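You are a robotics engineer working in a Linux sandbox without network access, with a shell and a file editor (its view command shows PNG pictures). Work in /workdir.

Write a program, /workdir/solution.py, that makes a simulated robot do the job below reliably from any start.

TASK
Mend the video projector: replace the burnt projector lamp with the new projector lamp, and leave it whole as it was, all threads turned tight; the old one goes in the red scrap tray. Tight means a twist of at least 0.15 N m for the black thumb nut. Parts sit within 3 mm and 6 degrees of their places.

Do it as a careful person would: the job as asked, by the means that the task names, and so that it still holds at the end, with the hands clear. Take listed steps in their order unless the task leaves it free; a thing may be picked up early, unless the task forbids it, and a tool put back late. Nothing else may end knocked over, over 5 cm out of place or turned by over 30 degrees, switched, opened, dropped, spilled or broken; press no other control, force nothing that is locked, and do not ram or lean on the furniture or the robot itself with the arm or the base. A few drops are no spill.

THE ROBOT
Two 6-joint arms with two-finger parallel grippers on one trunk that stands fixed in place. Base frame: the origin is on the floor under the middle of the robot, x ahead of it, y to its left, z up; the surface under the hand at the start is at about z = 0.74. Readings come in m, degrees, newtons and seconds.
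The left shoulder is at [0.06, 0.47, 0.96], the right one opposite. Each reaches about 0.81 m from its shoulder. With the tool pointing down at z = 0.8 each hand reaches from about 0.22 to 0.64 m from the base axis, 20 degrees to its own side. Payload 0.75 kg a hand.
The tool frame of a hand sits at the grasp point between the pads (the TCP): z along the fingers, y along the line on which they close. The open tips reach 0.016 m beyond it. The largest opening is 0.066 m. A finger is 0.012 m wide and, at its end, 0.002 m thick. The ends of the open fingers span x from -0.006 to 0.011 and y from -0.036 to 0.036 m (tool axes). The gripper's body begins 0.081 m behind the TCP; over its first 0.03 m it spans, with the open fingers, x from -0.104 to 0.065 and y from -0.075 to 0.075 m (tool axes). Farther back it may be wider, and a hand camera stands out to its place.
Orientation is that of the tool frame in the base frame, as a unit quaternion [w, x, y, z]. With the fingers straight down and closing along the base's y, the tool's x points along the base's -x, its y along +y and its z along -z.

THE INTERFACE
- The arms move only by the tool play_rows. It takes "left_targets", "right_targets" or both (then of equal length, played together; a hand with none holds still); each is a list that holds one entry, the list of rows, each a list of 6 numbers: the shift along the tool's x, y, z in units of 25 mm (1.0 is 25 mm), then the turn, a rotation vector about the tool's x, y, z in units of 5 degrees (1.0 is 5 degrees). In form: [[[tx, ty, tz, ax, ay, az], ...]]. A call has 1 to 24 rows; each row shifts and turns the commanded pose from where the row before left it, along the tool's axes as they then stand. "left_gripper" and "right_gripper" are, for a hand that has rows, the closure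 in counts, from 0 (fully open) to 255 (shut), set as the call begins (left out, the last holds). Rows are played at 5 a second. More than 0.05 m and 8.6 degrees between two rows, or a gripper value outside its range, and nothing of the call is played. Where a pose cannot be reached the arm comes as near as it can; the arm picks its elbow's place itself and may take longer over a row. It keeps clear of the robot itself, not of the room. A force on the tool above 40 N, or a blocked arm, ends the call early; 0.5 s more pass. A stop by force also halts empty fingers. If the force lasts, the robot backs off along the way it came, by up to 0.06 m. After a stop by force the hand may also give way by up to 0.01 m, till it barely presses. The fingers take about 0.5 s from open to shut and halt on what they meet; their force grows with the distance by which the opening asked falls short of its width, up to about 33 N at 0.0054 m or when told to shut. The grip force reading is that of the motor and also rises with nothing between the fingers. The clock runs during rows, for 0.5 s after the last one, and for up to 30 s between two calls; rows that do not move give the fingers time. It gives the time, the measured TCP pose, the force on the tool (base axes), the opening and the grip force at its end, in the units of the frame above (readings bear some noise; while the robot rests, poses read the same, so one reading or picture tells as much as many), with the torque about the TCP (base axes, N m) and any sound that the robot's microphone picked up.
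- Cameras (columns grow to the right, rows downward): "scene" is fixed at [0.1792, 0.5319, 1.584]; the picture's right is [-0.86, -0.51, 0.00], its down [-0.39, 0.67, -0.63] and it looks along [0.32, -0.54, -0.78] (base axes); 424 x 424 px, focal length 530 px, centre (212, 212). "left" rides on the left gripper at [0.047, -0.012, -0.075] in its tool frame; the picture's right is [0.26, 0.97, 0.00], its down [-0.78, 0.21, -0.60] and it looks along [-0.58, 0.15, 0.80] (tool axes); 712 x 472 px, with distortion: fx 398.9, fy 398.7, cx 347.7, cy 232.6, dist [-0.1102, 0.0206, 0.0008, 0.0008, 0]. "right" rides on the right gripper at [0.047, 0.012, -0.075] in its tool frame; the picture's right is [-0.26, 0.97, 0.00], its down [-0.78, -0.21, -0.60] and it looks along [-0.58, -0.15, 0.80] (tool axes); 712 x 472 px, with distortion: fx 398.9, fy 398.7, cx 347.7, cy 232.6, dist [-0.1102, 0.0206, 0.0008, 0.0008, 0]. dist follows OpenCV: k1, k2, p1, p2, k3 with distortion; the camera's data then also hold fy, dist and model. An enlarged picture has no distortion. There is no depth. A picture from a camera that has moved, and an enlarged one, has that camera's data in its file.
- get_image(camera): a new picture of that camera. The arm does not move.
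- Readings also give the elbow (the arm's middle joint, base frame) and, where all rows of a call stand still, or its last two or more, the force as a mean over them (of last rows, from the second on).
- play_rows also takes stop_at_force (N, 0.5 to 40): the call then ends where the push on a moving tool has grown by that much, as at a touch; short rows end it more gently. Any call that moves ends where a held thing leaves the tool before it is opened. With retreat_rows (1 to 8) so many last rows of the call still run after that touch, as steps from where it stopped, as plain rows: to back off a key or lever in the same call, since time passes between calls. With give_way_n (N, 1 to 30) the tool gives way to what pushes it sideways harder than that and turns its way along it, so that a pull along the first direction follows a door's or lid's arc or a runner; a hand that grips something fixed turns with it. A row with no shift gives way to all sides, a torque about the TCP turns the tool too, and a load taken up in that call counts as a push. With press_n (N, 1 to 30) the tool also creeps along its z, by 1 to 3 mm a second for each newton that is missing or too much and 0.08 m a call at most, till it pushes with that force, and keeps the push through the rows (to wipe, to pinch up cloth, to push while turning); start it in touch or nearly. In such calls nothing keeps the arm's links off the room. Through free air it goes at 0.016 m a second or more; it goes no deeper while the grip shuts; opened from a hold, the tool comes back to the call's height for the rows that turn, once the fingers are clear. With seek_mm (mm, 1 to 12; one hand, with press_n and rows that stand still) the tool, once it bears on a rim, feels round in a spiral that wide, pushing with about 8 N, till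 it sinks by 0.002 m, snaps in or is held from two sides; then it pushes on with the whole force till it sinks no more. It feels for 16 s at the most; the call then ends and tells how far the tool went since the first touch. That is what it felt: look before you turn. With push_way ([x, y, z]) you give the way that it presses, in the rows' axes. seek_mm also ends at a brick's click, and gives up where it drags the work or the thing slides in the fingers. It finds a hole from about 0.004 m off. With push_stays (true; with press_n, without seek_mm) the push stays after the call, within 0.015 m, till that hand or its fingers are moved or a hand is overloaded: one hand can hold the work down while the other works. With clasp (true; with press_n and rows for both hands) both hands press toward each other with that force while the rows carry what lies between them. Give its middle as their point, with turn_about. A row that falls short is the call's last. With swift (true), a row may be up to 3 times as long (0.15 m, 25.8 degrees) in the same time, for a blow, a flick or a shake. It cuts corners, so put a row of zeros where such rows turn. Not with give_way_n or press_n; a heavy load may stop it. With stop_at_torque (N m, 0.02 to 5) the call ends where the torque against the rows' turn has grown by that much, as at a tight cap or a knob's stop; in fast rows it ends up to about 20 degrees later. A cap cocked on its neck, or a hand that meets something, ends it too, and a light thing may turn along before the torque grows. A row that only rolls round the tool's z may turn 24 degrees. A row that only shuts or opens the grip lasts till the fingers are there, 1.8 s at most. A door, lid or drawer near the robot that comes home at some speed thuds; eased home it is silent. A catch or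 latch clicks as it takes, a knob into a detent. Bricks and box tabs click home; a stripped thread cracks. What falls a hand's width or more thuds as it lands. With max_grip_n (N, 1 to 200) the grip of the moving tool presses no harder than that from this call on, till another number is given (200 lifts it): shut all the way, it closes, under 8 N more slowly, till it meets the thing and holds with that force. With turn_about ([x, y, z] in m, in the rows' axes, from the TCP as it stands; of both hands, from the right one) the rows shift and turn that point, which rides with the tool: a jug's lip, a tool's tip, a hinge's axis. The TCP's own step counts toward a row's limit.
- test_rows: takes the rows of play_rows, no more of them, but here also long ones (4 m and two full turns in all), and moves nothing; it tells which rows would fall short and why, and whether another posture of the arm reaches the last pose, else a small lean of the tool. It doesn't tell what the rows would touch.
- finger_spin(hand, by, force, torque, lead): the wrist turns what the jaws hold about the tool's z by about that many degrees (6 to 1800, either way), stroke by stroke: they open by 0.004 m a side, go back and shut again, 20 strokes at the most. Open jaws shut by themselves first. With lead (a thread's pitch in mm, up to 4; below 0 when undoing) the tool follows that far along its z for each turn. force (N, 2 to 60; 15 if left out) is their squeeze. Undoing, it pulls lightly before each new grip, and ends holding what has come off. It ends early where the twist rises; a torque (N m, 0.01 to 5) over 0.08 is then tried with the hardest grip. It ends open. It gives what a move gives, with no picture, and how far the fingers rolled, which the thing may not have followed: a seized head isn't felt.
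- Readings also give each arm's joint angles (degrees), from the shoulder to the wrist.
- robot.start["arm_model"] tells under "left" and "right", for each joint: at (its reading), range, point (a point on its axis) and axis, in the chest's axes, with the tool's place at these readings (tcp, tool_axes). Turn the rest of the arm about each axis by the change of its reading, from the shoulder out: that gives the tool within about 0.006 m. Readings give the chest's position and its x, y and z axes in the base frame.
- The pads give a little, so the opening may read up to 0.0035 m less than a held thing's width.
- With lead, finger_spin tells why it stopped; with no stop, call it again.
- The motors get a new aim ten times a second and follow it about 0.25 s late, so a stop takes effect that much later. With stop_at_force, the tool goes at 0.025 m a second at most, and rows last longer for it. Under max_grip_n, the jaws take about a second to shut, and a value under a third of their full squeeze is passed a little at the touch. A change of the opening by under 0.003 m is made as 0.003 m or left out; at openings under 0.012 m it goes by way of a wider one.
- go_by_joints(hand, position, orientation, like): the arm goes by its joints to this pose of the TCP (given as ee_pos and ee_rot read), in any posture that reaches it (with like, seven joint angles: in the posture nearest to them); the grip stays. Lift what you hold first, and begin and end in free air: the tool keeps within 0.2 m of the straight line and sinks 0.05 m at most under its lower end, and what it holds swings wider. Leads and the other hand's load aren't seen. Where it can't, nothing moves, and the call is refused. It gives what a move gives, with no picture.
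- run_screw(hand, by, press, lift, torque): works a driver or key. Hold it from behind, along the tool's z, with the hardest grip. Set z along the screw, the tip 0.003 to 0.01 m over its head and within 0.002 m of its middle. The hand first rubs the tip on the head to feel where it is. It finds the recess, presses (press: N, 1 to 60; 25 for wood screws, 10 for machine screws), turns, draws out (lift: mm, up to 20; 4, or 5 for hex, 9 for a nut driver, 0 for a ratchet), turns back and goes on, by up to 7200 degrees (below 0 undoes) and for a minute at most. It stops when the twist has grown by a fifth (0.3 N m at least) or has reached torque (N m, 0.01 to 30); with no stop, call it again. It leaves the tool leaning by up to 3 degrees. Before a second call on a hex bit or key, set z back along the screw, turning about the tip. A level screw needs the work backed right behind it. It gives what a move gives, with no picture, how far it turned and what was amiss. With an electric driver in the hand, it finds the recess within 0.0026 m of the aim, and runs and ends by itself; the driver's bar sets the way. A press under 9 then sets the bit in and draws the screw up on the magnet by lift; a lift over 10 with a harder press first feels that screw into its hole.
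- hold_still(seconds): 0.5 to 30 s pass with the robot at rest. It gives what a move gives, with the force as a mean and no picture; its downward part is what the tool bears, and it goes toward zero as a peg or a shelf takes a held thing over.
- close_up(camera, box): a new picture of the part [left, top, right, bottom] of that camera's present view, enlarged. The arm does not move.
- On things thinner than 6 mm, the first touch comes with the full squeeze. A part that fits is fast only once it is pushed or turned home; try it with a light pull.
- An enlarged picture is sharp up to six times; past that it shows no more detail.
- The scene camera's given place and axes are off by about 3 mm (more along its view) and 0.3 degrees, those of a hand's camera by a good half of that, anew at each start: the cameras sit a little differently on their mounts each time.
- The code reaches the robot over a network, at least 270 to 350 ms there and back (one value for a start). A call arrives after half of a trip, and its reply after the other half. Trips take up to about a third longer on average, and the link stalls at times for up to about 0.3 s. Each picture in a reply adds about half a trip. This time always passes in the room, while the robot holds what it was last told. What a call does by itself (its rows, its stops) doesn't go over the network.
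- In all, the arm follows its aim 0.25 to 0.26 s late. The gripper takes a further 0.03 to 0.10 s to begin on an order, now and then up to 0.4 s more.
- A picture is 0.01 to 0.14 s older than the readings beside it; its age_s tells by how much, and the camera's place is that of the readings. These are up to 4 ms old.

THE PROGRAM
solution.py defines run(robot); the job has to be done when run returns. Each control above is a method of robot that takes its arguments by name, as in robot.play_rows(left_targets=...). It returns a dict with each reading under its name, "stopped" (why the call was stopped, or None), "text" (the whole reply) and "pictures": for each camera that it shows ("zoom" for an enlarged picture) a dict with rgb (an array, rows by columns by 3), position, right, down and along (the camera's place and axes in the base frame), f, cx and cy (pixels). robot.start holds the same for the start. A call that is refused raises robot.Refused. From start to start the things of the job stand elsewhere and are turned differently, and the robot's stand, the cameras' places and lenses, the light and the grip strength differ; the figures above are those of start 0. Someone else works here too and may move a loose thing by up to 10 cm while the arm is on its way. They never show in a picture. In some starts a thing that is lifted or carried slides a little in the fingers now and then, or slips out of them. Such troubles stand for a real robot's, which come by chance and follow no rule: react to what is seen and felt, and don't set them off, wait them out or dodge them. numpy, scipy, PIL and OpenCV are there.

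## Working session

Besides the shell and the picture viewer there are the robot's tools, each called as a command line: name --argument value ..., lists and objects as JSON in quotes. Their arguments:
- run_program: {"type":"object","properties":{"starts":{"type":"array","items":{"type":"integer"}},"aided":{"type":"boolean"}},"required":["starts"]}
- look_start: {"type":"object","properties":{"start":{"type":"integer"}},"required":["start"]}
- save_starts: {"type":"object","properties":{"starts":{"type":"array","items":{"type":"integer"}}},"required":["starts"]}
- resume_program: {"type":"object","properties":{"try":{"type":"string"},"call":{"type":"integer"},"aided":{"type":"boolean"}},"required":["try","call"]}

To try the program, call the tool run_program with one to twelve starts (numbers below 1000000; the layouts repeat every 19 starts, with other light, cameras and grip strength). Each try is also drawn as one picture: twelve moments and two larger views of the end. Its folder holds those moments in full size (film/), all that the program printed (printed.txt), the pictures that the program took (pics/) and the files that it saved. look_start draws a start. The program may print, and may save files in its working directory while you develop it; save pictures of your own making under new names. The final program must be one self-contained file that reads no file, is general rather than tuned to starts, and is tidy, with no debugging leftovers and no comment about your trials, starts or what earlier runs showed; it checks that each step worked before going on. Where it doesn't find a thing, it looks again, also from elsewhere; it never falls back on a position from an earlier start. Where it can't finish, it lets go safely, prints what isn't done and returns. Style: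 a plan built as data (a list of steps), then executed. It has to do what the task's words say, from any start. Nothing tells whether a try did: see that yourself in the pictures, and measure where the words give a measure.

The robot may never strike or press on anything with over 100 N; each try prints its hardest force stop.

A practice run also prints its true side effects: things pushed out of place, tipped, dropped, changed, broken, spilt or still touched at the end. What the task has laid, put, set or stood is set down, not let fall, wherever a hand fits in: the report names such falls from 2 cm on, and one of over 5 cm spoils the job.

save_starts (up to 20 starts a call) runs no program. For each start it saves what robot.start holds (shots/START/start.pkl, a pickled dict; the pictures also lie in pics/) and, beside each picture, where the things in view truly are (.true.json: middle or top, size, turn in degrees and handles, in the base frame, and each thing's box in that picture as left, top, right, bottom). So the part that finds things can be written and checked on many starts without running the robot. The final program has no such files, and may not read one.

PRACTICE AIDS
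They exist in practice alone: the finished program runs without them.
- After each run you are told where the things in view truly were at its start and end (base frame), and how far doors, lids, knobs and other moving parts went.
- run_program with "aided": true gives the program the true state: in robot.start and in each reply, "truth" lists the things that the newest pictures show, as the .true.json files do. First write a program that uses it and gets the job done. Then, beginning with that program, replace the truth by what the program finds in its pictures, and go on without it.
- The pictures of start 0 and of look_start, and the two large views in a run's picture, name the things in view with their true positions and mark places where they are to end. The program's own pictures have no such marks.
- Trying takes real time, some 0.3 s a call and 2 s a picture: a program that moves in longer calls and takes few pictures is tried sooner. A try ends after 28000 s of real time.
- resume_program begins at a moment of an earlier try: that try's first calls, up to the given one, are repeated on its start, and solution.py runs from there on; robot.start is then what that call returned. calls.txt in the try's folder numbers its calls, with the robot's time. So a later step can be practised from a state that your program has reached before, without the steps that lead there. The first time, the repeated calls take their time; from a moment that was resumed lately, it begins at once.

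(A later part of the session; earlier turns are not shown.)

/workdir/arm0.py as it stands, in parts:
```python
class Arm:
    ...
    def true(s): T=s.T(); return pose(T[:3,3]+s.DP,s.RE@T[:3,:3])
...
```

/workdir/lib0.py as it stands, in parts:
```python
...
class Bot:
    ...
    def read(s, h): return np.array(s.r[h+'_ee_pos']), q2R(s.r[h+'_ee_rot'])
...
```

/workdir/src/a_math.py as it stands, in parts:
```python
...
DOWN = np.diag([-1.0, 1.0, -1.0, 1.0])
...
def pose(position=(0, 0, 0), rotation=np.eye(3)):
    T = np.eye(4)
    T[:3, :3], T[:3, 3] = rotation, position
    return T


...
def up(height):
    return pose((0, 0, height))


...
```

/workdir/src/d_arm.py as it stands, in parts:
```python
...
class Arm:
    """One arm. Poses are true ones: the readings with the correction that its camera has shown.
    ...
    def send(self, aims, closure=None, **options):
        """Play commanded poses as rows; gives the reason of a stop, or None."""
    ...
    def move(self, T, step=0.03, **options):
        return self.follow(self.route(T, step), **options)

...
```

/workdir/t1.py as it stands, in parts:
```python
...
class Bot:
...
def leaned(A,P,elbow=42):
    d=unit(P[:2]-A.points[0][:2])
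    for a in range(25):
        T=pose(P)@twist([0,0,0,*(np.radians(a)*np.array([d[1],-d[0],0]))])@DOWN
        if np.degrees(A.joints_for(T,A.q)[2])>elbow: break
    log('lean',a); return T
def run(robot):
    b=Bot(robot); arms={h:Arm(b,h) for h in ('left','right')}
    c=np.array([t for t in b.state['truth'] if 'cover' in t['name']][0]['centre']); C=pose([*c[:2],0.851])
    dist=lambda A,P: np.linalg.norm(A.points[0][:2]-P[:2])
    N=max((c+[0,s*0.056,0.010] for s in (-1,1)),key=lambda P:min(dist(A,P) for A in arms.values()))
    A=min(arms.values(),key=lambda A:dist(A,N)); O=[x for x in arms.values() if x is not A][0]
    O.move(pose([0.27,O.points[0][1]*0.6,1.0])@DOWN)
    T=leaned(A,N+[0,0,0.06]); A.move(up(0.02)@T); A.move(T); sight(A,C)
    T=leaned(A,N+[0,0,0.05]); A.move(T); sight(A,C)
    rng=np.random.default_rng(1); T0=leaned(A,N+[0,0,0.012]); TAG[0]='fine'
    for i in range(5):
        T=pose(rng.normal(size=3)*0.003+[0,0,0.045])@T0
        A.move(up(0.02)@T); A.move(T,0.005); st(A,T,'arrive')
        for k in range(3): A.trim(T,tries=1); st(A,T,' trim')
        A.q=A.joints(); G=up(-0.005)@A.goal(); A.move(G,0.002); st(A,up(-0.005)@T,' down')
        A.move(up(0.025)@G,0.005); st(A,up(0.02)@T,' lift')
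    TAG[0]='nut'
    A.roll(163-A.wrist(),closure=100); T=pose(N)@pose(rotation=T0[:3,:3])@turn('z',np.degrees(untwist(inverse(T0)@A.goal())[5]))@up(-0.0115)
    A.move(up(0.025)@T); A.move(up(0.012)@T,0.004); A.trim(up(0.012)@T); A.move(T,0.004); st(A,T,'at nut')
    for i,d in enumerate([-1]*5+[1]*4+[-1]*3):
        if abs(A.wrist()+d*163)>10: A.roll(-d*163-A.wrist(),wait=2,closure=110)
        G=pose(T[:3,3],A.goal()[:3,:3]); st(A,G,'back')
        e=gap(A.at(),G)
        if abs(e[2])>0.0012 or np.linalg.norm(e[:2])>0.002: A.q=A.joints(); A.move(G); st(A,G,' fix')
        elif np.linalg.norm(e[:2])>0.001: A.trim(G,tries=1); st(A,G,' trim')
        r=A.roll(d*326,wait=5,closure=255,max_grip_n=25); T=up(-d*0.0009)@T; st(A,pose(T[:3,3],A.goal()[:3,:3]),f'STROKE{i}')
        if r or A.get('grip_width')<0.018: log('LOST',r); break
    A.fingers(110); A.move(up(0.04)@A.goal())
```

View /workdir/start0/pics/000_scene.png

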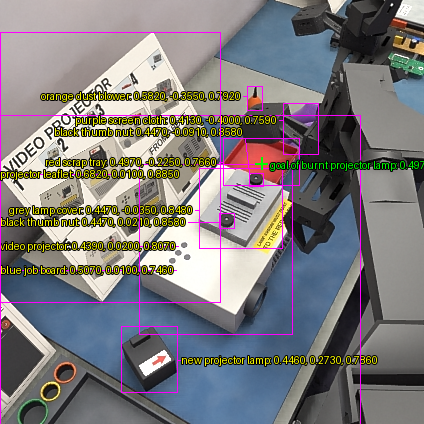

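```bash
cd /workdir && cat lib0.py | head -60; cat ckblob.py mont.py; ls runs/013_start3 runs/012_start3; cat shots/0/pics/000_scene.true.json | python3 -c "
import json,sys
d=json.load(sys.stdin)
print(json.dumps(d)[:3500])"
```

```text
import numpy as np, cv2, pickle
from scipy.spatial.transform import Rotation as Rot
np.set_printoptions(precision=4, suppress=True, linewidth=150)
def log(*a):
    with open("log.txt","a") as f: print(*a,file=f)
DOWN = np.diag([-1., 1., -1.])
def rv(v): return Rot.from_rotvec(v).as_matrix()
def lg(R): return Rot.from_matrix(R).as_rotvec()
def rz(d): return rv([0,0,np.radians(d)])
def rx(d): return rv([np.radians(d),0,0])
def ry(d): return rv([0,np.radians(d),0])
def q2R(q): return Rot.from_quat([*q[1:], q[0]]).as_matrix()
class Bot:
    def __init__(s, robot):
        s.robot = robot; s.r = dict(robot.start); s.cmd = {h: s.read(h) for h in ('left','right')}; s.log=[]
    def read(s, h): return np.array(s.r[h+'_ee_pos']), q2R(s.r[h+'_ee_rot'])
    def call(s, name, **k):
        r = getattr(s.robot, name)(**k); s.r.update(r); s.last=r; return r
    def rows(s, h, p, R, step=0.03, ang=7, n=None):
        p0, R0 = s.cmd[h]; w = lg(R0.T@R)
        n = n or max(1, int(np.ceil(max(np.linalg.norm(p-p0)/step, np.degrees(np.linalg.norm(w))/ang))))
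        return [[*(((R0@rv(w*i/n)).T@(p-p0)/n)/0.025), *(np.degrees(w)/n/5)] for i in range(n)]
    def move(s, h, p, R=None, step=0.03, grip=None, rest=1, **k):
        p=np.array(p,float); R = s.cmd[h][1] if R is None else R
        rows = s.rows(h, p, R, step) + [[0]*6]*rest
        if grip is not None: k[h+'_gripper']=grip
        for i in range(0,len(rows),24):
            r = s.call('play_rows', **{h+'_targets': [[list(map(float,x)) for x in rows[i:i+24]]]}, **k)
            if r['stopped']: print('STOP', r['stopped']); break
        s.cmd[h] = (p, R)
        s.show(h)
        return r
    def show(s,h):
        p,R=s.read(h); pc,Rc=s.cmd[h]
        log(f"t={s.r['time_s']:.1f} {h} cmd {pc} err_mm {np.round((p-pc)*1e3,1)} deg {np.round(np.degrees(lg(R@Rc.T)),1)} F {s.r[h+'_force']} M {s.r[h+'_moment']} w {s.r[h+'_grip_width']} g {s.r[h+'_grasp_force']} q {s.r[h+'_joint angles']}")
    def pic(s, cam, name, box=None):
        r = s.call('close_up',camera=cam,box=box) if box else s.call('get_image', camera=cam)
        p = r['pictures']['zoom' if box else cam]
        pickle.dump(dict(pic=p, r={k:v for k,v in s.r.items() if k!='pictures'}, cam=cam), open(name+'.pkl','wb'))
        cv2.imwrite(name+'.png', p['rgb'][:,:,::-1])
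        return p
import sys,base64,pickle,os
f=sys.argv[1]; d=pickle.load(open(f,'rb')); print('BLOB=',repr(base64.b64encode(open(f,'rb').read()).decode()))
c=[l.split() for l in open(os.path.dirname(f)+'/calls.txt')]; print('call',[x[0] for x in c if abs(float(x[1])-d['t'])<0.051],file=sys.stderr)
import sys, cv2, numpy as np
# mont.py ncols scale files...
nc=int(sys.argv[1]); sc=float(sys.argv[2]); fs=sys.argv[3:]
ims=[]
for f in fs:
    im=cv2.imread(f)
    if im is None: print('missing',f); continue
    im=cv2.resize(im,None,fx=sc,fy=sc,interpolation=cv2.INTER_AREA if sc<1 else cv2.INTER_CUBIC)
    cv2.putText(im,f.split('/')[-1][:-4],(4,16),0,0.5,(0,255,0),1); ims.append(im)
H=max(i.shape[0] for i in ims); W=max(i.shape[1] for i in ims)
nr=-(-len(ims)//nc); out=np.zeros((nr*H,nc*W,3),np.uint8)
for k,im in enumerate(ims): out[k//nc*H:k//nc*H+im.shape[0],k%nc*W:k%nc*W+im.shape[1]]=im
cv2.imwrite('/workdir/tmp/a.png',out)
runs/012_start3:
b0.pkl
b0.png
b1.pkl
b1.png
b2.pkl
b2.png
b3.pkl
b3.png
c0.pkl
c0.png
c1.pkl
c1.png
c2.pkl
c2.png
calls.txt
ck_b.pkl
ck_c.pkl
ck_m.pkl
ck_n.pkl
film
film.png
log.txt
m1.pkl
m1.png
m4.pkl
m4.png
m5.pkl
m5.png
m6.pkl
m6.png
mheld.pkl
mheld.png
mheld2.pkl
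mheld2.png
ms0.pkl
ms0.png
n1.pkl
n1.png
n4.pkl
n4.png
n5.pkl
n5.png
nheld.pkl
nheld.png
nheld2.pkl
nheld2.png
ns0.pkl
ns0.png
pics
printed.txt
putc.pkl
putc.png
putm.pkl
putm.png
putn.pkl
putn.png
solution.py

runs/013_start3:
bar1.pkl
bar1.png
bar2.pkl
bar2.png
calls.txt
ck_bar.pkl
ck_new.pkl
ck_old.pkl
film
film.png
l0.pkl
l0.png
log.txt
new0.pkl
new0.png
new1.pkl
new1.png
new2.pkl
new2.png
new3.pkl
new3.png
old1.pkl
old1.png
old2.pkl
old2.png
pics
printed.txt
putbar.pkl
putbar.png
putold.pkl
putold.png
raw.pkl
solution.py
tray.pkl
tray.png
w0.pkl
w0.png
w1.pkl
w1.png
w2.pkl
w2.png
w3.pkl
w3.png
w4.pkl
w4.png
w5.pkl
w5.png
{"time_s": 0.0, "things": [{"name": "new projector lamp", "centre": [0.446, 0.273, 0.786], "size": [0.058, 0.07, 0.067], "yaw": 65.0, "tilt": 0, "foot_top_z": [0.752, 0.819], "box": [121, 326, 177, 392]}, {"name": "grey lamp cover", "centre": [0.447, -0.035, 0.848], "size": [0.144, 0.096, 0.036], "yaw": -90.0, "tilt": 0, "foot_top_z": [0.83, 0.866], "box": [199, 168, 282, 248]}, {"name": "black thumb nut", "centre": [0.447, 0.021, 0.858], "size": [0.025, 0.025, 0.014], "yaw": -90.0, "tilt": 0, "foot_top_z": [0.851, 0.865], "box": [219, 213, 234, 228]}, {"name": "black thumb nut", "centre": [0.447, -0.091, 0.858], "size": [0.025, 0.025, 0.014], "yaw": -90.0, "tilt": 0, "foot_top_z": [0.851, 0.865], "box": [249, 173, 263, 186]}, {"name": "red scrap tray", "top": [0.497, -0.225, 0.756], "size": [0.116, 0.116], "yaw": 90.0}, {"name": "video projector", "centre": [0.439, 0.02, 0.807], "size": [0.28, 0.206, 0.111], "yaw": -90.0, "tilt": 0, "foot_top_z": [0.752, 0.863], "box": [139, 164, 292, 334]}, {"name": "blue screen spray", "centre": [0.272, -0.34, 0.795], "size": [0.032, 0.032, 0.11], "yaw": -90.0, "tilt": 0, "foot_top_z": [0.74, 0.85]}, {"name": "red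 scrap tray", "centre": [0.497, -0.225, 0.766], "size": [0.125, 0.125, 0.028], "yaw": -90.0, "tilt": 0, "foot_top_z": [0.752, 0.78], "box": [223, 138, 299, 185]}, {"name": "yellow swab tube", "centre": [0.268, -0.398, 0.78], "size": [0.023, 0.023, 0.08], "yaw": -90.0, "tilt": 0, "foot_top_z": [0.74, 0.82]}, {"name": "green polish jar", "centre": [0.272, 0.362, 0.769], "size": [0.038, 0.038, 0.058], "yaw": -90.0, "tilt": 0, "foot_top_z": [0.74, 0.798]}, {"name": "blue job board", "centre": [0.507, 0.01, 0.746], "size": [0.62, 0.55, 0.012], "yaw": -90.0, "tilt": 0, "foot_top_z": [0.74, 0.752], "box": [0, 115, 360, 424]}, {"name": "purple screen cloth", "centre": [0.413, -0.4, 0.759], "corners": [[0.345, -0.31, 0.759], [0.369, -0.469, 0.742], [0.506, -0.425, 0.752], [0.483, -0.309, 0.747]], "top_z": 0.798, "own_corners": [[0.345, -0.31, 0.759], [0.418, -0.392, 0.741], [0.466, -0.446, 0.741], [0.441, -0.297, 0.74]], "lies_open": 0.24, "box": [283, 103, 318, 154]}, {"name": "red screen brush", "centre": [0.268, 0.422, 0.785], "size": [0.021, 0.021, 0.09], "yaw": -90.0, "tilt": 0, "foot_top_z": [0.74, 0.83]}, {"name": "orange dust blower", "centre": [0.582, -0.355, 0.792], "size": [0.034, 0.034, 0.104], "yaw": -90.0, "tilt": 0, "foot_top_z": [0.74, 0.844], "box": [247, 86, 262, 110]}, {"name": "projector leaflet", "centre": [0.682, 0.01, 0.885], "size": [0.42, 0.193, 0.265], "yaw": -90.0, "tilt": 0, "foot_top_z": [0.752, 1.017], "box": [0, 32, 220, 302]}]}
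```

```bash
cd /workdir && R=runs/013_start3; python3 mont.py 3 0.72 $R/l0.png $R/old1.png $R/old2.png $R/w0.png $R/w4.png $R/w5.png $R/new0.png $R/new1.png $R/new3.png $R/bar1.png $R/tray.png $R/putold.png
```

```text
(no output)
```

View /workdir/tmp/a.png

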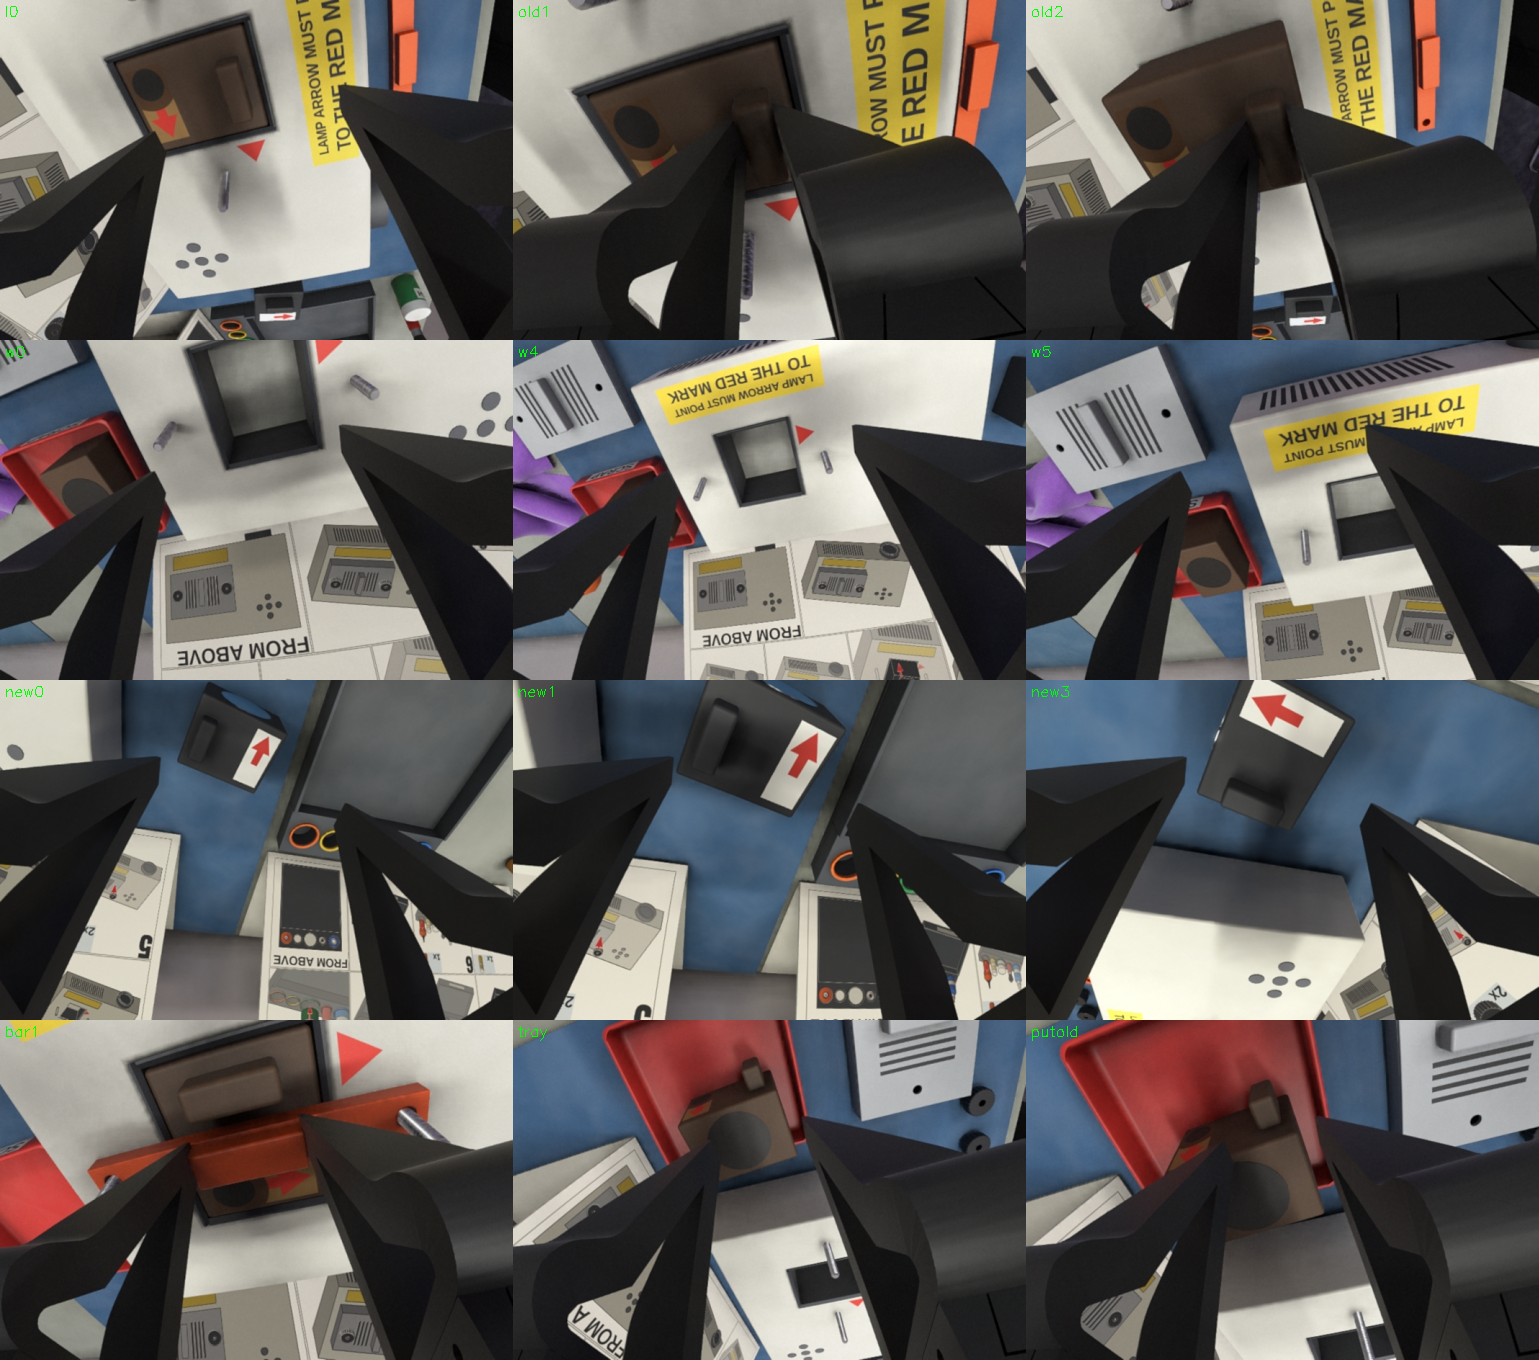

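```bash
cd /workdir && cat > tmp/an.py <<'E'
import pickle,numpy as np,sys
np.set_printoptions(precision=2, suppress=True, linewidth=200,sign=' ',floatmode='fixed')
def load(f):
    out=[]
    with open(f,'rb') as h:
        while True:
            try: out.append(pickle.load(h))
            except EOFError: break
    return out
if __name__=='__main__':
  D=load(sys.argv[1]); pq=None
  for d in D[int(sys.argv[2]):int(sys.argv[3])]:
    dq=np.degrees(d['qc']-pq) if pq is not None else np.zeros(6); pq=d['qc']
    print(d['tag'],d['n'],'dcmd',dq,'dq',np.degrees(d['q']-d['q0']),'lag',np.degrees(d['qc']-d['q']))
E
python3 tmp/an.py runs/014_start0/raw.pkl 2 26; head -24 runs/014_start0/log.txt
```

```text
 1 dcmd [ 0.00  0.00  0.00  0.00  0.00  0.00] dq [ 0.00 -0.22  4.47 -0.47 -4.05  0.01] lag [ 0.18 -2.26  1.88 -0.26 -1.08  0.36]
 1 dcmd [-1.36  2.05 -1.79  4.82  1.27 -1.14] dq [-0.92  0.05 -0.44  4.50  0.78 -0.24] lag [-0.26 -0.25  0.53  0.06 -0.59 -0.54]
fine 1 dcmd [ -0.26   3.46 -12.17  -0.45  10.72   1.40] dq [ -0.26   5.06 -14.35   0.15  11.86   0.83] lag [-0.27 -1.84  2.71 -0.54 -1.73  0.04]
fine 4 dcmd [ 0.19 -3.11  7.66  0.12 -5.69 -1.67] dq [-0.01 -2.80  8.38 -0.17 -6.33 -1.41] lag [-0.07 -2.16  1.99 -0.25 -1.10 -0.23]
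fine 1 dcmd [ 0.04  0.72 -0.57 -0.33  0.41  1.36] dq [-0.01 -0.36  0.50 -0.10 -0.08  0.56] lag [-0.02 -1.08  0.92 -0.48 -0.61  0.58]
fine 1 dcmd [-0.01 -0.36  0.50  0.23 -0.71 -0.53] dq [-0.01  0.26 -0.71 -0.05 -0.05  0.35] lag [-0.02 -1.70  2.13 -0.20 -1.27 -0.30]
fine 1 dcmd [-0.01  0.26 -0.71  0.22  0.96 -0.42] dq [ 0.02 -0.36  0.49  0.22  0.53 -0.31] lag [-0.05 -1.07  0.94 -0.20 -0.84 -0.41]
fine 3 dcmd [ 0.02 -1.27  2.34 -0.15 -1.46 -0.09] dq [-0.04  0.11  0.64  0.09 -0.66 -0.09] lag [ 0.01 -2.45  2.64 -0.44 -1.64 -0.41]
fine 6 dcmd [-0.00  2.56 -7.95 -0.00  5.97  1.47] dq [-0.00  0.58 -6.16 -0.13  5.00  0.53] lag [ 0.01 -0.47  0.85 -0.32 -0.66  0.53]
fine 1 dcmd [ 0.53 -2.58  4.08 -0.27 -1.83  0.13] dq [ 0.01 -1.32  3.91 -0.09 -2.20  0.39] lag [ 0.53 -1.74  1.01 -0.50 -0.29  0.27]
fine 4 dcmd [-0.02 -0.38  4.56  0.24 -3.89 -1.52] dq [ 0.13 -0.09  3.98  0.00 -3.28 -1.18] lag [ 0.38 -2.03  1.59 -0.27 -0.90 -0.07]
fine 1 dcmd [-0.21  0.84 -0.61  0.82 -0.30  1.09] dq [ 0.03 -0.13  0.06  0.74 -0.34  0.92] lag [ 0.15 -1.06  0.92 -0.19 -0.86  0.09]
fine 1 dcmd [ 0.03 -0.13  0.06 -0.52  0.17 -1.34] dq [-0.02  0.12  0.06 -0.28 -0.42 -1.31] lag [ 0.20 -1.31  0.92 -0.44 -0.26  0.06]
fine 1 dcmd [-0.02  0.12  0.06  0.54  0.14  1.44] dq [ 0.04 -0.22  0.48 -0.02  0.33  1.19] lag [ 0.13 -0.97  0.49  0.12 -0.44  0.31]
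fine 3 dcmd [ 0.04 -0.24  2.19 -0.28 -1.40 -0.90] dq [ 0.00  0.17  1.48  0.04 -1.31 -0.24] lag [ 0.17 -1.38  1.20 -0.19 -0.53 -0.35]
fine 6 dcmd [-0.00  1.35 -7.50 -0.02  5.89  1.54] dq [ 0.02  0.64 -7.42 -0.16  6.18  0.91] lag [ 0.16 -0.67  1.12 -0.05 -0.82  0.29]
fine 1 dcmd [ 0.06  1.23 -2.70 -0.58  1.06 -1.49] dq [ 0.02  1.00 -2.21 -0.38  0.87 -0.96] lag [ 0.20 -0.44  0.62 -0.25 -0.63 -0.24]
fine 4 dcmd [ 0.00 -2.39  6.94  0.27 -5.07 -0.15] dq [-0.00  0.03  4.42  0.02 -3.97  0.02] lag [ 0.20 -2.86  3.14  0.01 -1.73 -0.41]
fine 1 dcmd [-0.02  1.11 -1.35  0.26  0.95  0.51] dq [ 0.01 -0.35  0.63  0.27  0.10  0.01] lag [ 0.16 -1.40  1.16  0.00 -0.89  0.10]
fine 1 dcmd [ 0.01 -0.35  0.63 -0.49 -0.87 -0.57] dq [-0.01 -0.10 -0.03  0.03 -0.91 -0.38] lag [ 0.18 -1.65  1.82 -0.52 -0.85 -0.09]
fine 1 dcmd [-0.01 -0.10 -0.03 -0.08  0.81  1.27] dq [ 0.01 -0.29  0.11 -0.31  1.13  0.98] lag [ 0.17 -1.46  1.68 -0.29 -1.17  0.20]
fine 3 dcmd [ 0.01 -1.19  1.96  0.14 -1.27 -0.85] dq [-0.03 -0.48  1.96  0.01 -1.62 -0.38] lag [ 0.21 -2.17  1.68 -0.16 -0.81 -0.26]
fine 6 dcmd [-0.00  2.89 -8.70 -0.00  6.53  1.62] dq [ 0.02  1.28 -8.03  0.19  6.28  1.00] lag [ 0.18 -0.56  1.00 -0.35 -0.57  0.36]
fine 1 dcmd [-0.28  1.71 -2.59  0.31  0.64 -1.72] dq [-0.01  2.17 -3.49  0.31  1.43 -1.01] lag [-0.09 -1.02  1.90 -0.35 -1.35 -0.36]
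lean 9
sight 0.88 [ 4.3  1.5 -4.6] [ 4.3 -2.3 -0.6]
lean 6
sight 0.84 [ 4.1  1.8 -5.9] [ 4.3 -2.2 -0.6]
lean 4
arrive t=12 rad,tan,z [ 0.4 -0.3  0.4] rot [-0.1 -0.2 -0.6] F [9.6, -11.8, 1.1] w 0.066
 trim t=13 rad,tan,z [-0.7  0.1  1.3] rot [-0.1 -0.2  0. ] F [-6.9, 6.6, -2.5] w 0.066
 trim t=14 rad,tan,z [1.6 0.4 2.6] rot [-0.4 -0.6  0.3] F [4.0, -3.1, 0.6] w 0.066
 trim t=16 rad,tan,z [-1.5 -0.6  3.5] rot [-0.1  0.   0. ] F [-5.3, 6.7, -3.3] w 0.066
 down t=17 rad,tan,z [-1.3 -0.5  4.1] rot [-0.1  0.1  0. ] F [4.9, -3.4, -1.4] w 0.066
 lift t=19 rad,tan,z [-0.6 -0.1  5.6] rot [-0.4 -0.3  0.1] F [-9.4, 10.1, -2.1] w 0.066
arrive t=22 rad,tan,z [-1.3  2.3 -2.4] rot [ 0.4  0.2 -0.3] F [10.0, -11.4, 1.8] w 0.066
 trim t=24 rad,tan,z [-0.2 -0.5 -1.1] rot [-0.4  0.6  0.6] F [1.0, 0.2, 0.0] w 0.066
 trim t=25 rad,tan,z [ 1.   0.7 -2.6] rot [-0.4  0.1 -0.7] F [7.6, -8.9, 0.9] w 0.066
 trim t=26 rad,tan,z [-1.6  0.3 -3.2] rot [0.  0.6 0.5] F [-2.7, 1.8, -0.9] w 0.066
 down t=27 rad,tan,z [-2.2  0.2 -7.7] rot [0.3 0.8 0.4] F [8.5, -8.9, 1.2] w 0.066
 lift t=29 rad,tan,z [-0.5  0.5 -0.1] rot [-0.1  0.3  0.7] F [-8.3, 9.6, -2.0] w 0.066
arrive t=32 rad,tan,z [ 0.8  0.6 -1.7] rot [0.3 0.1 0. ] F [10.0, -12.3, 1.3] w 0.066
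 trim t=33 rad,tan,z [-1.3 -0.5 -1.6] rot [0.4 0.6 0. ] F [-4.3, 5.0, -2.2] w 0.066
 trim t=34 rad,tan,z [ 2.  -0.5 -0.1] rot [-0.4 -0.1 -0.4] F [5.9, -7.2, 1.9] w 0.066
 trim t=36 rad,tan,z [-2.1  0.4  1.8] rot [0.5 0.3 0.6] F [-4.9, 6.6, -3.2] w 0.066
 down t=37 rad,tan,z [-2.5  0.8  1.4] rot [0.4 0.2 0.4] F [10.5, -11.3, 0.8] w 0.066
 lift t=39 rad,tan,z [-0.8 -0.1  5.7] rot [-0.1  0.1  0.8] F [-5.9, 6.1, -1.2] w 0.066
arrive t=42 rad,tan,z [-1.1 -0.1 -3.3] rot [ 0.2 -0.1 -0.2] F [11.0, -11.4, 1.6] w 0.066
```

```bash
cd /workdir && python3 tmp/an.py runs/014_start0/raw.pkl 33 60; sed -n 1,30p runs/014_start0/calls.txt | cut -c1-200; cat arm0.py | head -70
```

```text
fine 1 dcmd [ 0.00  0.00  0.00  0.00  0.00  0.00] dq [ 0.03 -0.23 -0.27  0.23  0.24 -0.05] lag [ 0.21 -1.00  1.33 -0.07 -0.90  0.16]
fine 1 dcmd [ 0.03 -0.23 -0.27 -0.50  0.52  0.57] dq [-0.01 -0.15 -0.08 -0.17  0.38  0.47] lag [ 0.26 -1.08  1.13 -0.40 -0.77  0.26]
fine 3 dcmd [-0.01 -1.05  1.76  0.18 -1.35 -0.94] dq [-0.01  0.07  1.29  0.01 -1.51 -0.35] lag [ 0.25 -2.19  1.60 -0.23 -0.61 -0.33]
fine 6 dcmd [-0.00  2.53 -8.25 -0.00  6.43  1.62] dq [ 0.02  0.23 -5.87  0.20  5.35  0.71] lag [ 0.24  0.11 -0.78 -0.44  0.47  0.59]
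nut 10 dcmd [   0.02   -0.46    0.26   -0.05    0.17 -213.23] dq [   0.01    0.98   -1.73   -0.18    1.48 -212.22] lag [ 0.24 -1.33  1.21 -0.31 -0.84 -0.41]
nut 2 dcmd [-0.34 -1.93 10.37 -0.29 -9.07 -1.29] dq [ 0.03 -1.43 10.62 -0.34 -9.55 -1.66] lag [-0.13 -1.83  0.95 -0.26 -0.35 -0.05]
nut 4 dcmd [ 0.13  1.73  2.03  0.33 -2.35  0.04] dq [-0.02  0.20  1.74  0.19 -2.31 -0.09] lag [ 0.03 -0.30  1.24 -0.12 -0.39  0.09]
nut 1 dcmd [ 0.13 -0.76 -0.79 -0.59  0.58  1.34] dq [ 0.00 -0.15  0.09 -0.25  0.56  0.89] lag [ 0.15 -0.91  0.37 -0.47 -0.37  0.54]
nut 1 dcmd [ 0.00 -0.15  0.09 -0.09 -0.75 -1.30] dq [ 0.02  0.11 -0.36 -0.27 -0.62 -0.66] lag [ 0.14 -1.17  0.82 -0.29 -0.50 -0.10]
nut 1 dcmd [ 0.02  0.11 -0.36  0.41  0.87  1.24] dq [ 0.02 -0.05 -0.45  0.11  0.92  0.75] lag [ 0.14 -1.01  0.91  0.02 -0.54  0.39]
nut 1 dcmd [ 0.02 -0.05 -0.45 -0.48  0.24 -1.25] dq [-0.06 -0.04 -0.21 -0.13  0.24 -0.50] lag [ 0.22 -1.02  0.67 -0.33 -0.55 -0.36]
nut 5 dcmd [-0.39  1.09  3.34  0.96 -3.53 -0.39] dq [ 0.03  0.81  2.47  0.87 -3.50 -0.58] lag [-0.20 -0.74  1.54 -0.24 -0.59 -0.16]
nut 1 dcmd [-0.08 -1.89  0.23 -0.58  0.64  1.14] dq [-0.06 -0.59  0.45 -0.20  0.50  0.50] lag [-0.22 -2.04  1.31 -0.61 -0.44  0.48]
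nut 19 dcmd [  0.17   0.86  -0.73   0.17  -0.33 325.33] dq [ -0.13   0.01  -0.25  -0.29  -0.01 324.94] lag [ 0.08 -1.19  0.84 -0.15 -0.76  0.86]
nut 16 dcmd [   0.01    0.02   -0.04   -0.06    0.02 -324.86] dq [  -0.03   -0.02   -0.12    0.14   -0.01 -323.65] lag [ 0.12 -1.16  0.92 -0.35 -0.73 -0.34]
nut 1 dcmd [ 0.22  0.76  0.60  0.03  0.14 -0.50] dq [ 0.04  0.05  0.39  0.08 -0.15 -0.94] lag [ 0.30 -0.44  1.13 -0.40 -0.45  0.10]
nut 19 dcmd [ -0.19  -0.79  -0.81   0.03  -0.01 326.80] dq [  0.03  -0.12  -0.05  -0.25  -0.29 326.11] lag [ 0.08 -1.11  0.37 -0.12 -0.17  0.80]
nut 16 dcmd [   0.01    0.02   -0.04   -0.06    0.02 -325.99] dq [   0.02    0.08   -0.03    0.21   -0.22 -324.65] lag [ 0.07 -1.17  0.37 -0.39  0.08 -0.54]
nut 1 dcmd [-0.01 -0.08  0.15  0.06  0.09 -0.49] dq [-0.02 -0.04 -0.10  0.03  0.58 -0.72] lag [ 0.08 -1.21  0.61 -0.37 -0.41 -0.31]
nut 19 dcmd [ -0.00  -0.01   0.02   0.03  -0.25 326.37] dq [ -0.06  -0.07   0.01  -0.10  -0.11 325.30] lag [ 0.14 -1.15  0.63 -0.24 -0.55  0.75]
nut 16 dcmd [   0.01    0.02   -0.04   -0.06    0.02 -326.00] dq [   0.02   -0.18    0.38   -0.10   -0.32 -324.98] lag [ 0.13 -0.95  0.21 -0.19 -0.20 -0.27]
nut 1 dcmd [-0.07 -0.30  0.31  0.42  0.01 -0.57] dq [ 0.00  0.16 -0.34  0.48  0.06 -0.53] lag [ 0.06 -1.41  0.86 -0.25 -0.25 -0.31]
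nut 19 dcmd [ -0.00  -0.01   0.02  -0.22  -0.14 326.44] dq [ -0.06  -0.26   0.39  -0.22  -0.25 325.27] lag [ 0.11 -1.16  0.49 -0.25 -0.14  0.86]
nut 16 dcmd [   0.01    0.02   -0.04   -0.06    0.02 -325.92] dq [   0.07   -0.03   -0.21   -0.19    0.42 -324.13] lag [ 0.05 -1.11  0.66 -0.11 -0.53 -0.93]
nut 1 dcmd [ 0.01 -0.15 -0.14  0.19  0.45 -0.45] dq [-0.03 -0.02 -0.01  0.02  0.23 -0.97] lag [ 0.09 -1.23  0.52  0.06 -0.31 -0.41]
nut 19 dcmd [ -0.00  -0.01   0.02  -0.00  -0.23 326.41] dq [ -0.04  -0.13   0.14   0.22  -0.54 325.67] lag [ 0.13 -1.12  0.41 -0.16  0.00  0.34]
nut 1 dcmd [ 0.23  0.81 -0.67  0.17  0.18  0.51] dq [-0.02 -0.09  0.16  0.09 -0.12  0.47] lag [ 0.38 -0.22 -0.42 -0.08  0.30  0.38]
1 2.0 s play_rows
2 5.0 s play_rows
3 6.1 s play_rows
4 6.6 s get_image
5 8.4 s play_rows
6 8.8 s get_image
7 10.5 s play_rows
8 12.2 s play_rows
9 13.4 s play_rows
10 14.5 s play_rows
11 15.7 s play_rows
12 17.2 s play_rows
13 19.4 s play_rows
14 20.5 s play_rows
15 22.3 s play_rows
16 23.5 s play_rows
17 24.8 s play_rows
18 25.8 s play_rows
19 27.3 s play_rows
20 29.4 s play_rows
21 30.6 s play_rows
22 32.3 s play_rows
23 33.4 s play_rows
24 34.5 s play_rows
25 35.6 s play_rows
26 37.1 s play_rows
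27 39.4 s play_rows
28 40.6 s play_rows
29 42.4 s play_rows
30 43.5 s play_rows
class Arm:
    def __init__(s,b,h):
        s.b=b; s.h=h; s.K=Kin(b.robot.start['arm_model'][h],np.array([0,0,0.96])); s.Tc=s.T()
        s.off=np.zeros(6); s.RE=np.eye(3); s.DP=np.zeros(3)
        s.M=inv(s.T())@View(b.robot.start['pictures'][h]).T
    def T(s): return pose(*s.b.read(s.h))
    def q(s): return s.K.ik(s.T(),np.radians(s.b.r[s.h+'_joint angles'])[J6])
    def q6(s): return s.b.r[s.h+'_joint angles'][6]*(1 if s.h=='right' else -1)
    def w(s): return s.b.r[s.h+'_grip_width']
    def toread(s,T): return pose(T[:3,3]-s.DP,s.RE.T@T[:3,:3])
    def true(s): T=s.T(); return pose(T[:3,3]+s.DP,s.RE@T[:3,:3])
    def aim(s,Tt): T=s.toread(Tt); return pose(T[:3,3]+s.off[:3],rv(s.off[3:])@T[:3,:3])
    def learn(s,Tt,g=1.0):
        T=s.true(); s.err=np.r_[Tt[:3,3]-T[:3,3],lg(Tt[:3,:3]@T[:3,:3].T)]; s.off+=g*s.err
    def play(s,Ts,grip=None,**k):
        if grip is not None: k[s.h+'_gripper']=grip
        for i in range(0,len(Ts),24):
            rows=[]; Tc=s.Tc
            for T in Ts[i:i+24]:
                d=lo(inv(Tc)@T); rows.append([*(d[:3]/0.025),*(np.degrees(d[3:])/5)]); Tc=T
            r=s.b.call('play_rows',**{s.h+'_targets':[np.round(rows,6).tolist()]},**k); s.Tc=Tc
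            with open('raw.pkl','ab') as f: pickle.dump(dict(h=s.h,Tc=s.Tc,k=k,n=len(rows),r={a:b for a,b in r.items() if a not in('pictures','truth')}),f)
            if 'now the measured' in r['text']: s.Tc=s.T()
            if r['stopped']: log('STOP',r['stopped']); break
        return r
    def line(s,T0,T1,step=0.03,ang=7):
        w=lg(T0[:3,:3].T@T1[:3,:3]); d=T1[:3,3]-T0[:3,3]; n=max(1,int(np.ceil(max(np.linalg.norm(d)/step,np.degrees(np.linalg.norm(w))/ang))))
        return [pose(T0[:3,3]+d*(i+1)/n,T0[:3,:3]@rv(w*(i+1)/n)) for i in range(n)]
    def go(s,Tt,step=0.03,**k):
        r=s.play(s.line(s.Tc,s.aim(Tt),step),**k); s.learn(Tt,0); s.st('go'); return r
    def by(s,d,step=0.03,**k): return s.play(s.line(s.Tc,pose(d)@s.Tc,step),**k)
    def settle(s,Tt,tol=0.0008,n=4,**k):
        for i in range(n):
            T=s.aim(Tt); U=pose([0,0,0.014])@T
            s.play(s.line(s.Tc,U)+[U]+s.line(U,T,0.004),**k); s.learn(Tt)
            log('settle',np.round(s.err[:3]*1e3,1),np.round(np.degrees(s.err[3:]),1))
            if np.linalg.norm(s.err[:3])<tol: break
    def roll(s,deg,shift=(0,0,0),grip=None,pre=0,rate=23.9,**k):
        n=int(np.ceil(abs(deg)/rate)); T0=pose(shift)@s.Tc
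        return s.play([T0]*pre+[T0@pose(R=rz(deg*i/n)) for i in range(1,n+1)],grip=grip,**k)
    def grip(s,c,n=3,**k): return s.play([s.Tc]*n,grip=c,**k)
    def st(s,tag=''):
        r=s.b.r; h=s.h; T=s.true(); log(tag,f"t={r['time_s']:.1f}",np.round(T[:3,3],4),np.round(np.degrees(T[:2,2]),1),'F',r[h+'_force'],'M',r[h+'_moment'],'w',r[h+'_grip_width'],'g',r[h+'_grasp_force'],'q6',r[h+'_joint angles'][6],[l for l in s.b.last['text'].split('\n') if not l.startswith(('left','right','chest','time','taken'))][:3])
    def sight(s,Tobj,M,name):
        v=View(s.b.pic(s.h,name)); Tco=inv(s.true()@s.M)@Tobj
        Tco,fr,res=refine(v,coarse(v,Tco,M),M); T=Tobj@inv(Tco)@inv(s.M); R=s.T()
        log('sight',name,round(fr,2),round(res,2),'DP',np.round((T[:3,3]-R[:3,3])*1e3,1),'RE',np.round(np.degrees(lg(T[:3,:3]@R[:3,:3].T)),2))
        if fr>0.4: s.RE=T[:3,:3]@R[:3,:3].T; s.DP=T[:3,3]-R[:3,3]
        return s.DP.copy(),T[:3,:3]
def truth(b,name):
    return [t for t in b.r.get('truth',[]) if name in t['name']]
def ckpt(b,arms,name):
    pickle.dump(dict(t=b.r['time_s'],arms={h:{k:v for k,v in A.__dict__.items() if k not in('b','K')}|{'K':A.K.__dict__} for h,A in arms.items()}),open(f'ck_{name}.pkl','wb')); log('CKPT',name,b.r['time_s'])
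def restore(b,blob):
    import base64
    d=pickle.loads(base64.b64decode(blob)); out={}
    for h,a in d['arms'].items():
        A=Arm.__new__(Arm); A.__dict__.update(a); A.b=b; K=Kin.__new__(Kin); K.__dict__.update(a['K']); A.K=K; out[h]=A
    return out
```

```bash
cd /workdir && python3 - <<'E'
import json,glob,numpy as np
for s in range(19):
    T={}
    for f in glob.glob(f'shots/{s}/pics/*.true.json'):
        for t in json.load(open(f))['things']:
            if 'centre' in t: T[t['name']]=t
    c=T['grey lamp cover']; n=T['new projector lamp']; y=T['red scrap tray']
    print(s,c['centre'],c['yaw'],'new',np.round(np.subtract(n['centre'],c['centre'])[:2],3),n['yaw'],'tray',np.round(np.subtract(y['centre'],c['centre'])[:2],3),y['yaw'])
E
cat runs/014_start1/log.txt | tail -8; head -6 runs/014_start1/log.txt; R=runs/012_start3; python3 mont.py 3 0.72 $R/c0.png $R/c1.png $R/c2.png $R/nheld.png $R/nheld2.png $R/putn.png $R/b0.png runs/013_start3/bar2.png runs/013_start3/putbar.png
```

```text
0 [0.447, -0.035, 0.848] -90.0 new [-0.001  0.308] 65.0 tray [ 0.05 -0.19] -90.0
1 [0.447, -0.035, 0.848] -90.0 new [0.019 0.276] -51.0 tray [ 0.05 -0.19] -90.0
2 [0.447, -0.035, 0.848] -90.0 new [-0.009  0.257] 111.0 tray [ 0.05 -0.19] -90.0
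3 [0.447, -0.135, 0.848] -90.0 new [0.01  0.291] -14.0 tray [ 0.05 -0.19] -90.0
4 [0.447, -0.035, 0.848] -90.0 new [0.028 0.295] 168.0 tray [ 0.05 -0.19] -90.0
5 [0.447, 0.065, 0.848] -90.0 new [-0.009  0.308] -9.0 tray [ 0.05 -0.19] -90.0
6 [0.497, -0.135, 0.848] -90.0 new [0.096 0.311] -108.0 tray [ 0.05 -0.19] -90.0
7 [0.447, -0.135, 0.848] -90.0 new [-0.008  0.25 ] -14.0 tray [ 0.05 -0.19] -90.0
8 [0.447, -0.035, 0.848] -90.0 new [0.045 0.301] -53.0 tray [ 0.05 -0.19] -90.0
9 [0.447, 0.015, 0.848] -90.0 new [-0.012  0.3  ] -26.0 tray [ 0.05 -0.19] -90.0
10 [0.447, -0.035, 0.848] -90.0 new [-0.005  0.301] 80.0 tray [ 0.05 -0.19] -90.0
11 [0.447, 0.015, 0.848] -90.0 new [0.113 0.308] 7.0 tray [ 0.05 -0.19] -90.0
12 [0.447, 0.015, 0.848] -90.0 new [-0.018  0.309] -175.0 tray [ 0.05 -0.19] -90.0
13 [0.447, -0.135, 0.848] -90.0 new [0.018 0.272] -155.0 tray [ 0.05 -0.19] -90.0
14 [0.447, -0.035, 0.848] -90.0 new [-0.031  0.269] 123.0 tray [ 0.05 -0.19] -90.0
15 [0.447, -0.035, 0.848] -90.0 new [0.079 0.269] 4.0 tray [ 0.05 -0.19] -90.0
16 [0.447, -0.135, 0.848] -90.0 new [-0.045  0.27 ] -74.0 tray [ 0.05 -0.19] -90.0
17 [0.447, -0.035, 0.848] -90.0 new [0.004 0.281] -41.0 tray [ 0.05 -0.19] -90.0
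18 [0.497, -0.085, 0.848] -90.0 new [0.011 0.291] 22.0 tray [ 0.05 -0.19] -90.0
at nut t=65 rad,tan,z [ 0.7 -0.4 -2.3] rot [-0.1 -0.3  0.2] F [7.6, -7.7, 2.1] w 0.04
back t=65 rad,tan,z [ 0.7 -0.4 -2.3] rot [-0.1 -0.3  0.2] F [7.6, -7.7, 2.1] w 0.04
 fix t=66 rad,tan,z [ 4.7 -0.2 11.4] rot [-0.8 -0.7 -0.2] F [-2.7, 3.0, -2.0] w 0.04
STROKE0 t=71 rad,tan,z [ 7.7 -4.1  5.6] rot [-1.9 -1.6 -0.9] F [4.2, -6.7, -1.4] w 0.0183
back t=75 rad,tan,z [ 1.9 -2.3  4.5] rot [-0.7 -0.5  0.6] F [3.0, -3.7, -0.4] w 0.0374
 fix t=76 rad,tan,z [ 2.5 -1.9  6.7] rot [-0.8 -0.7 -0.3] F [-6.7, 5.5, -0.4] w 0.0374
STROKE1 t=80 rad,tan,z [ 2.6 14.1  5.9] rot [ 0.  0. -0.] F [6.5, -5.1, 1.6] w 0.0
LOST stopped in row 11 (left hand): the held thing left the tool; the commanded pose is now the measured one
lean 9
sight 0.84 [-1.  -4.  -1.5] [ 2.9 -3.1 -2.3]
lean 8
sight 0.87 [-1.2 -3.6 -2.2] [ 2.9 -3.1 -2.5]
lean 5
arrive t=12 rad,tan,z [ 0.5 -1.6 -0.2] rot [ 0.1  0.1 -0.5] F [10.4, -10.4, 0.7] w 0.0661
```

View /workdir/tmp/a.png

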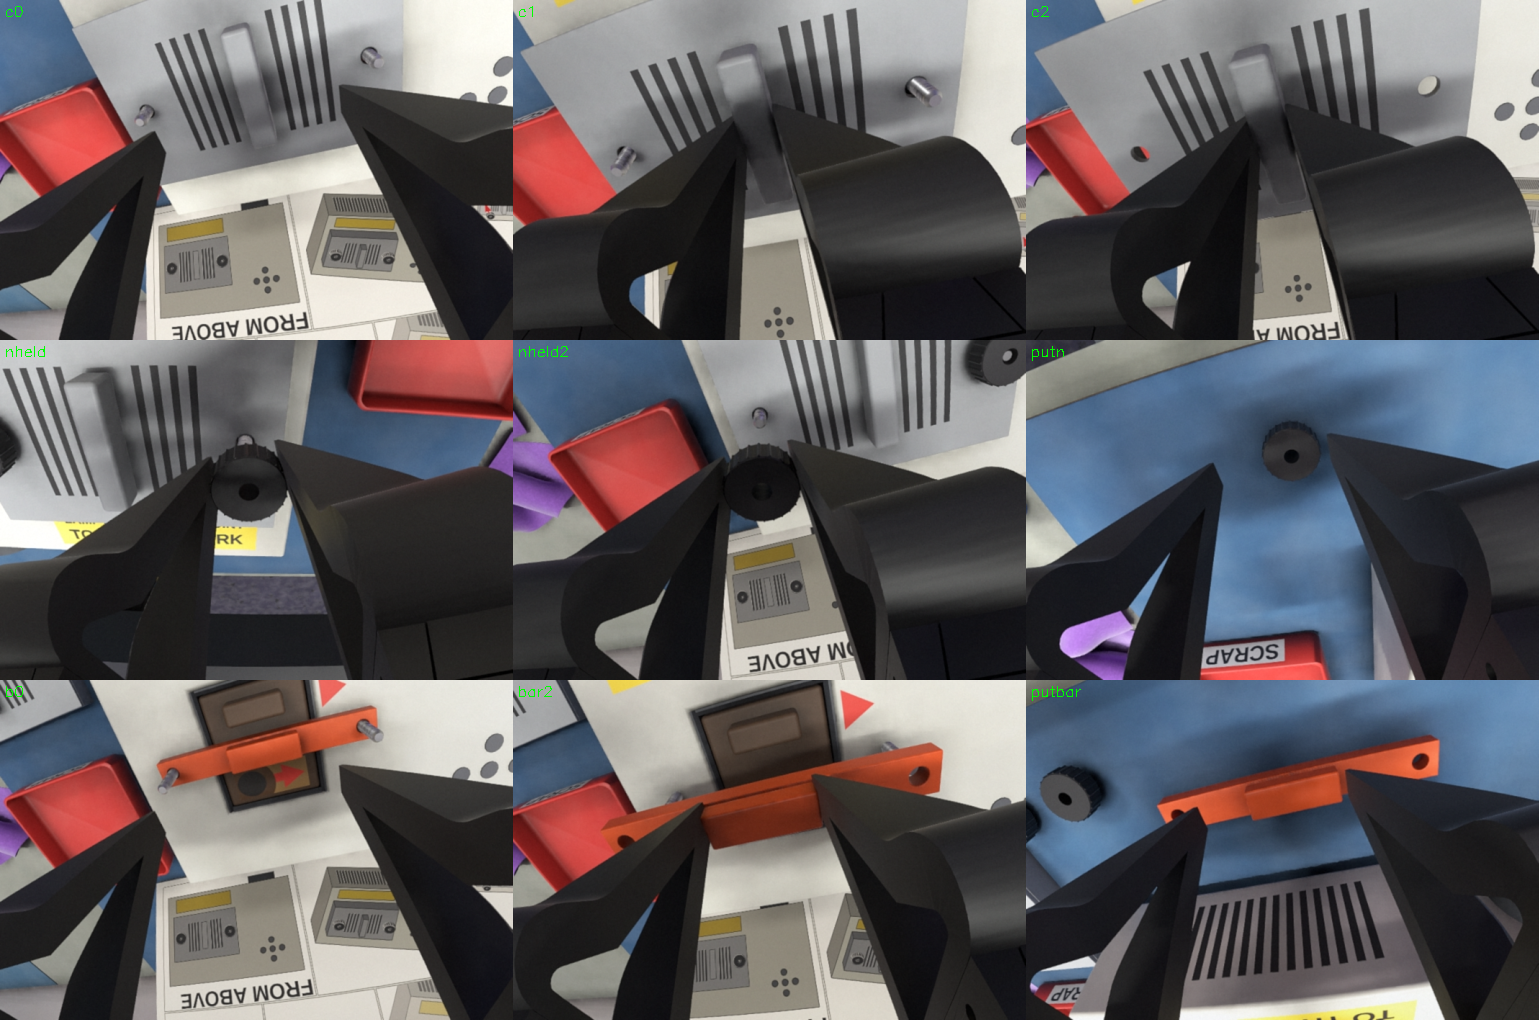

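```bash
cd /workdir && python3 - <<'E'
s=open('t1.py').read()
head=s[:s.index('def run(robot)')]
open('t2.py','w').write(head+'''
def run(robot):
    b=Bot(robot); A=Arm(b,'right'); O=Arm(b,'left')
    O.move(pose([0.27,0.28,1.0])@DOWN)
    for P in ([0.45,0.0,0.92],[0.40,-0.14,0.92]):
        T=leaned(A,np.array(P)+[0,0,0.02]); A.move(T); T=A.sent
        def go(dz,n,tag):
            TAG[0]=tag; A.send([up(dz*(i+1)/n)@A.sent for i in range(n)])
        for k in range(2):
            for d in (-1,1):
                go(d*0.03,6,'down' if d<0 else 'up  ')
                go(0,1,'z1  '); go(0,1,'z1  '); go(0,6,'z6  ')
        go(-0.015,3,'down')
        for i in range(10): go(-0.0015,2,'ramp-')
        for i in range(16): go(0.002,2,'ramp+')
''')
E
cat vis0.py src/a_math.py src/d_arm.py t2.py > solution.py
```

```text
(no output)
```

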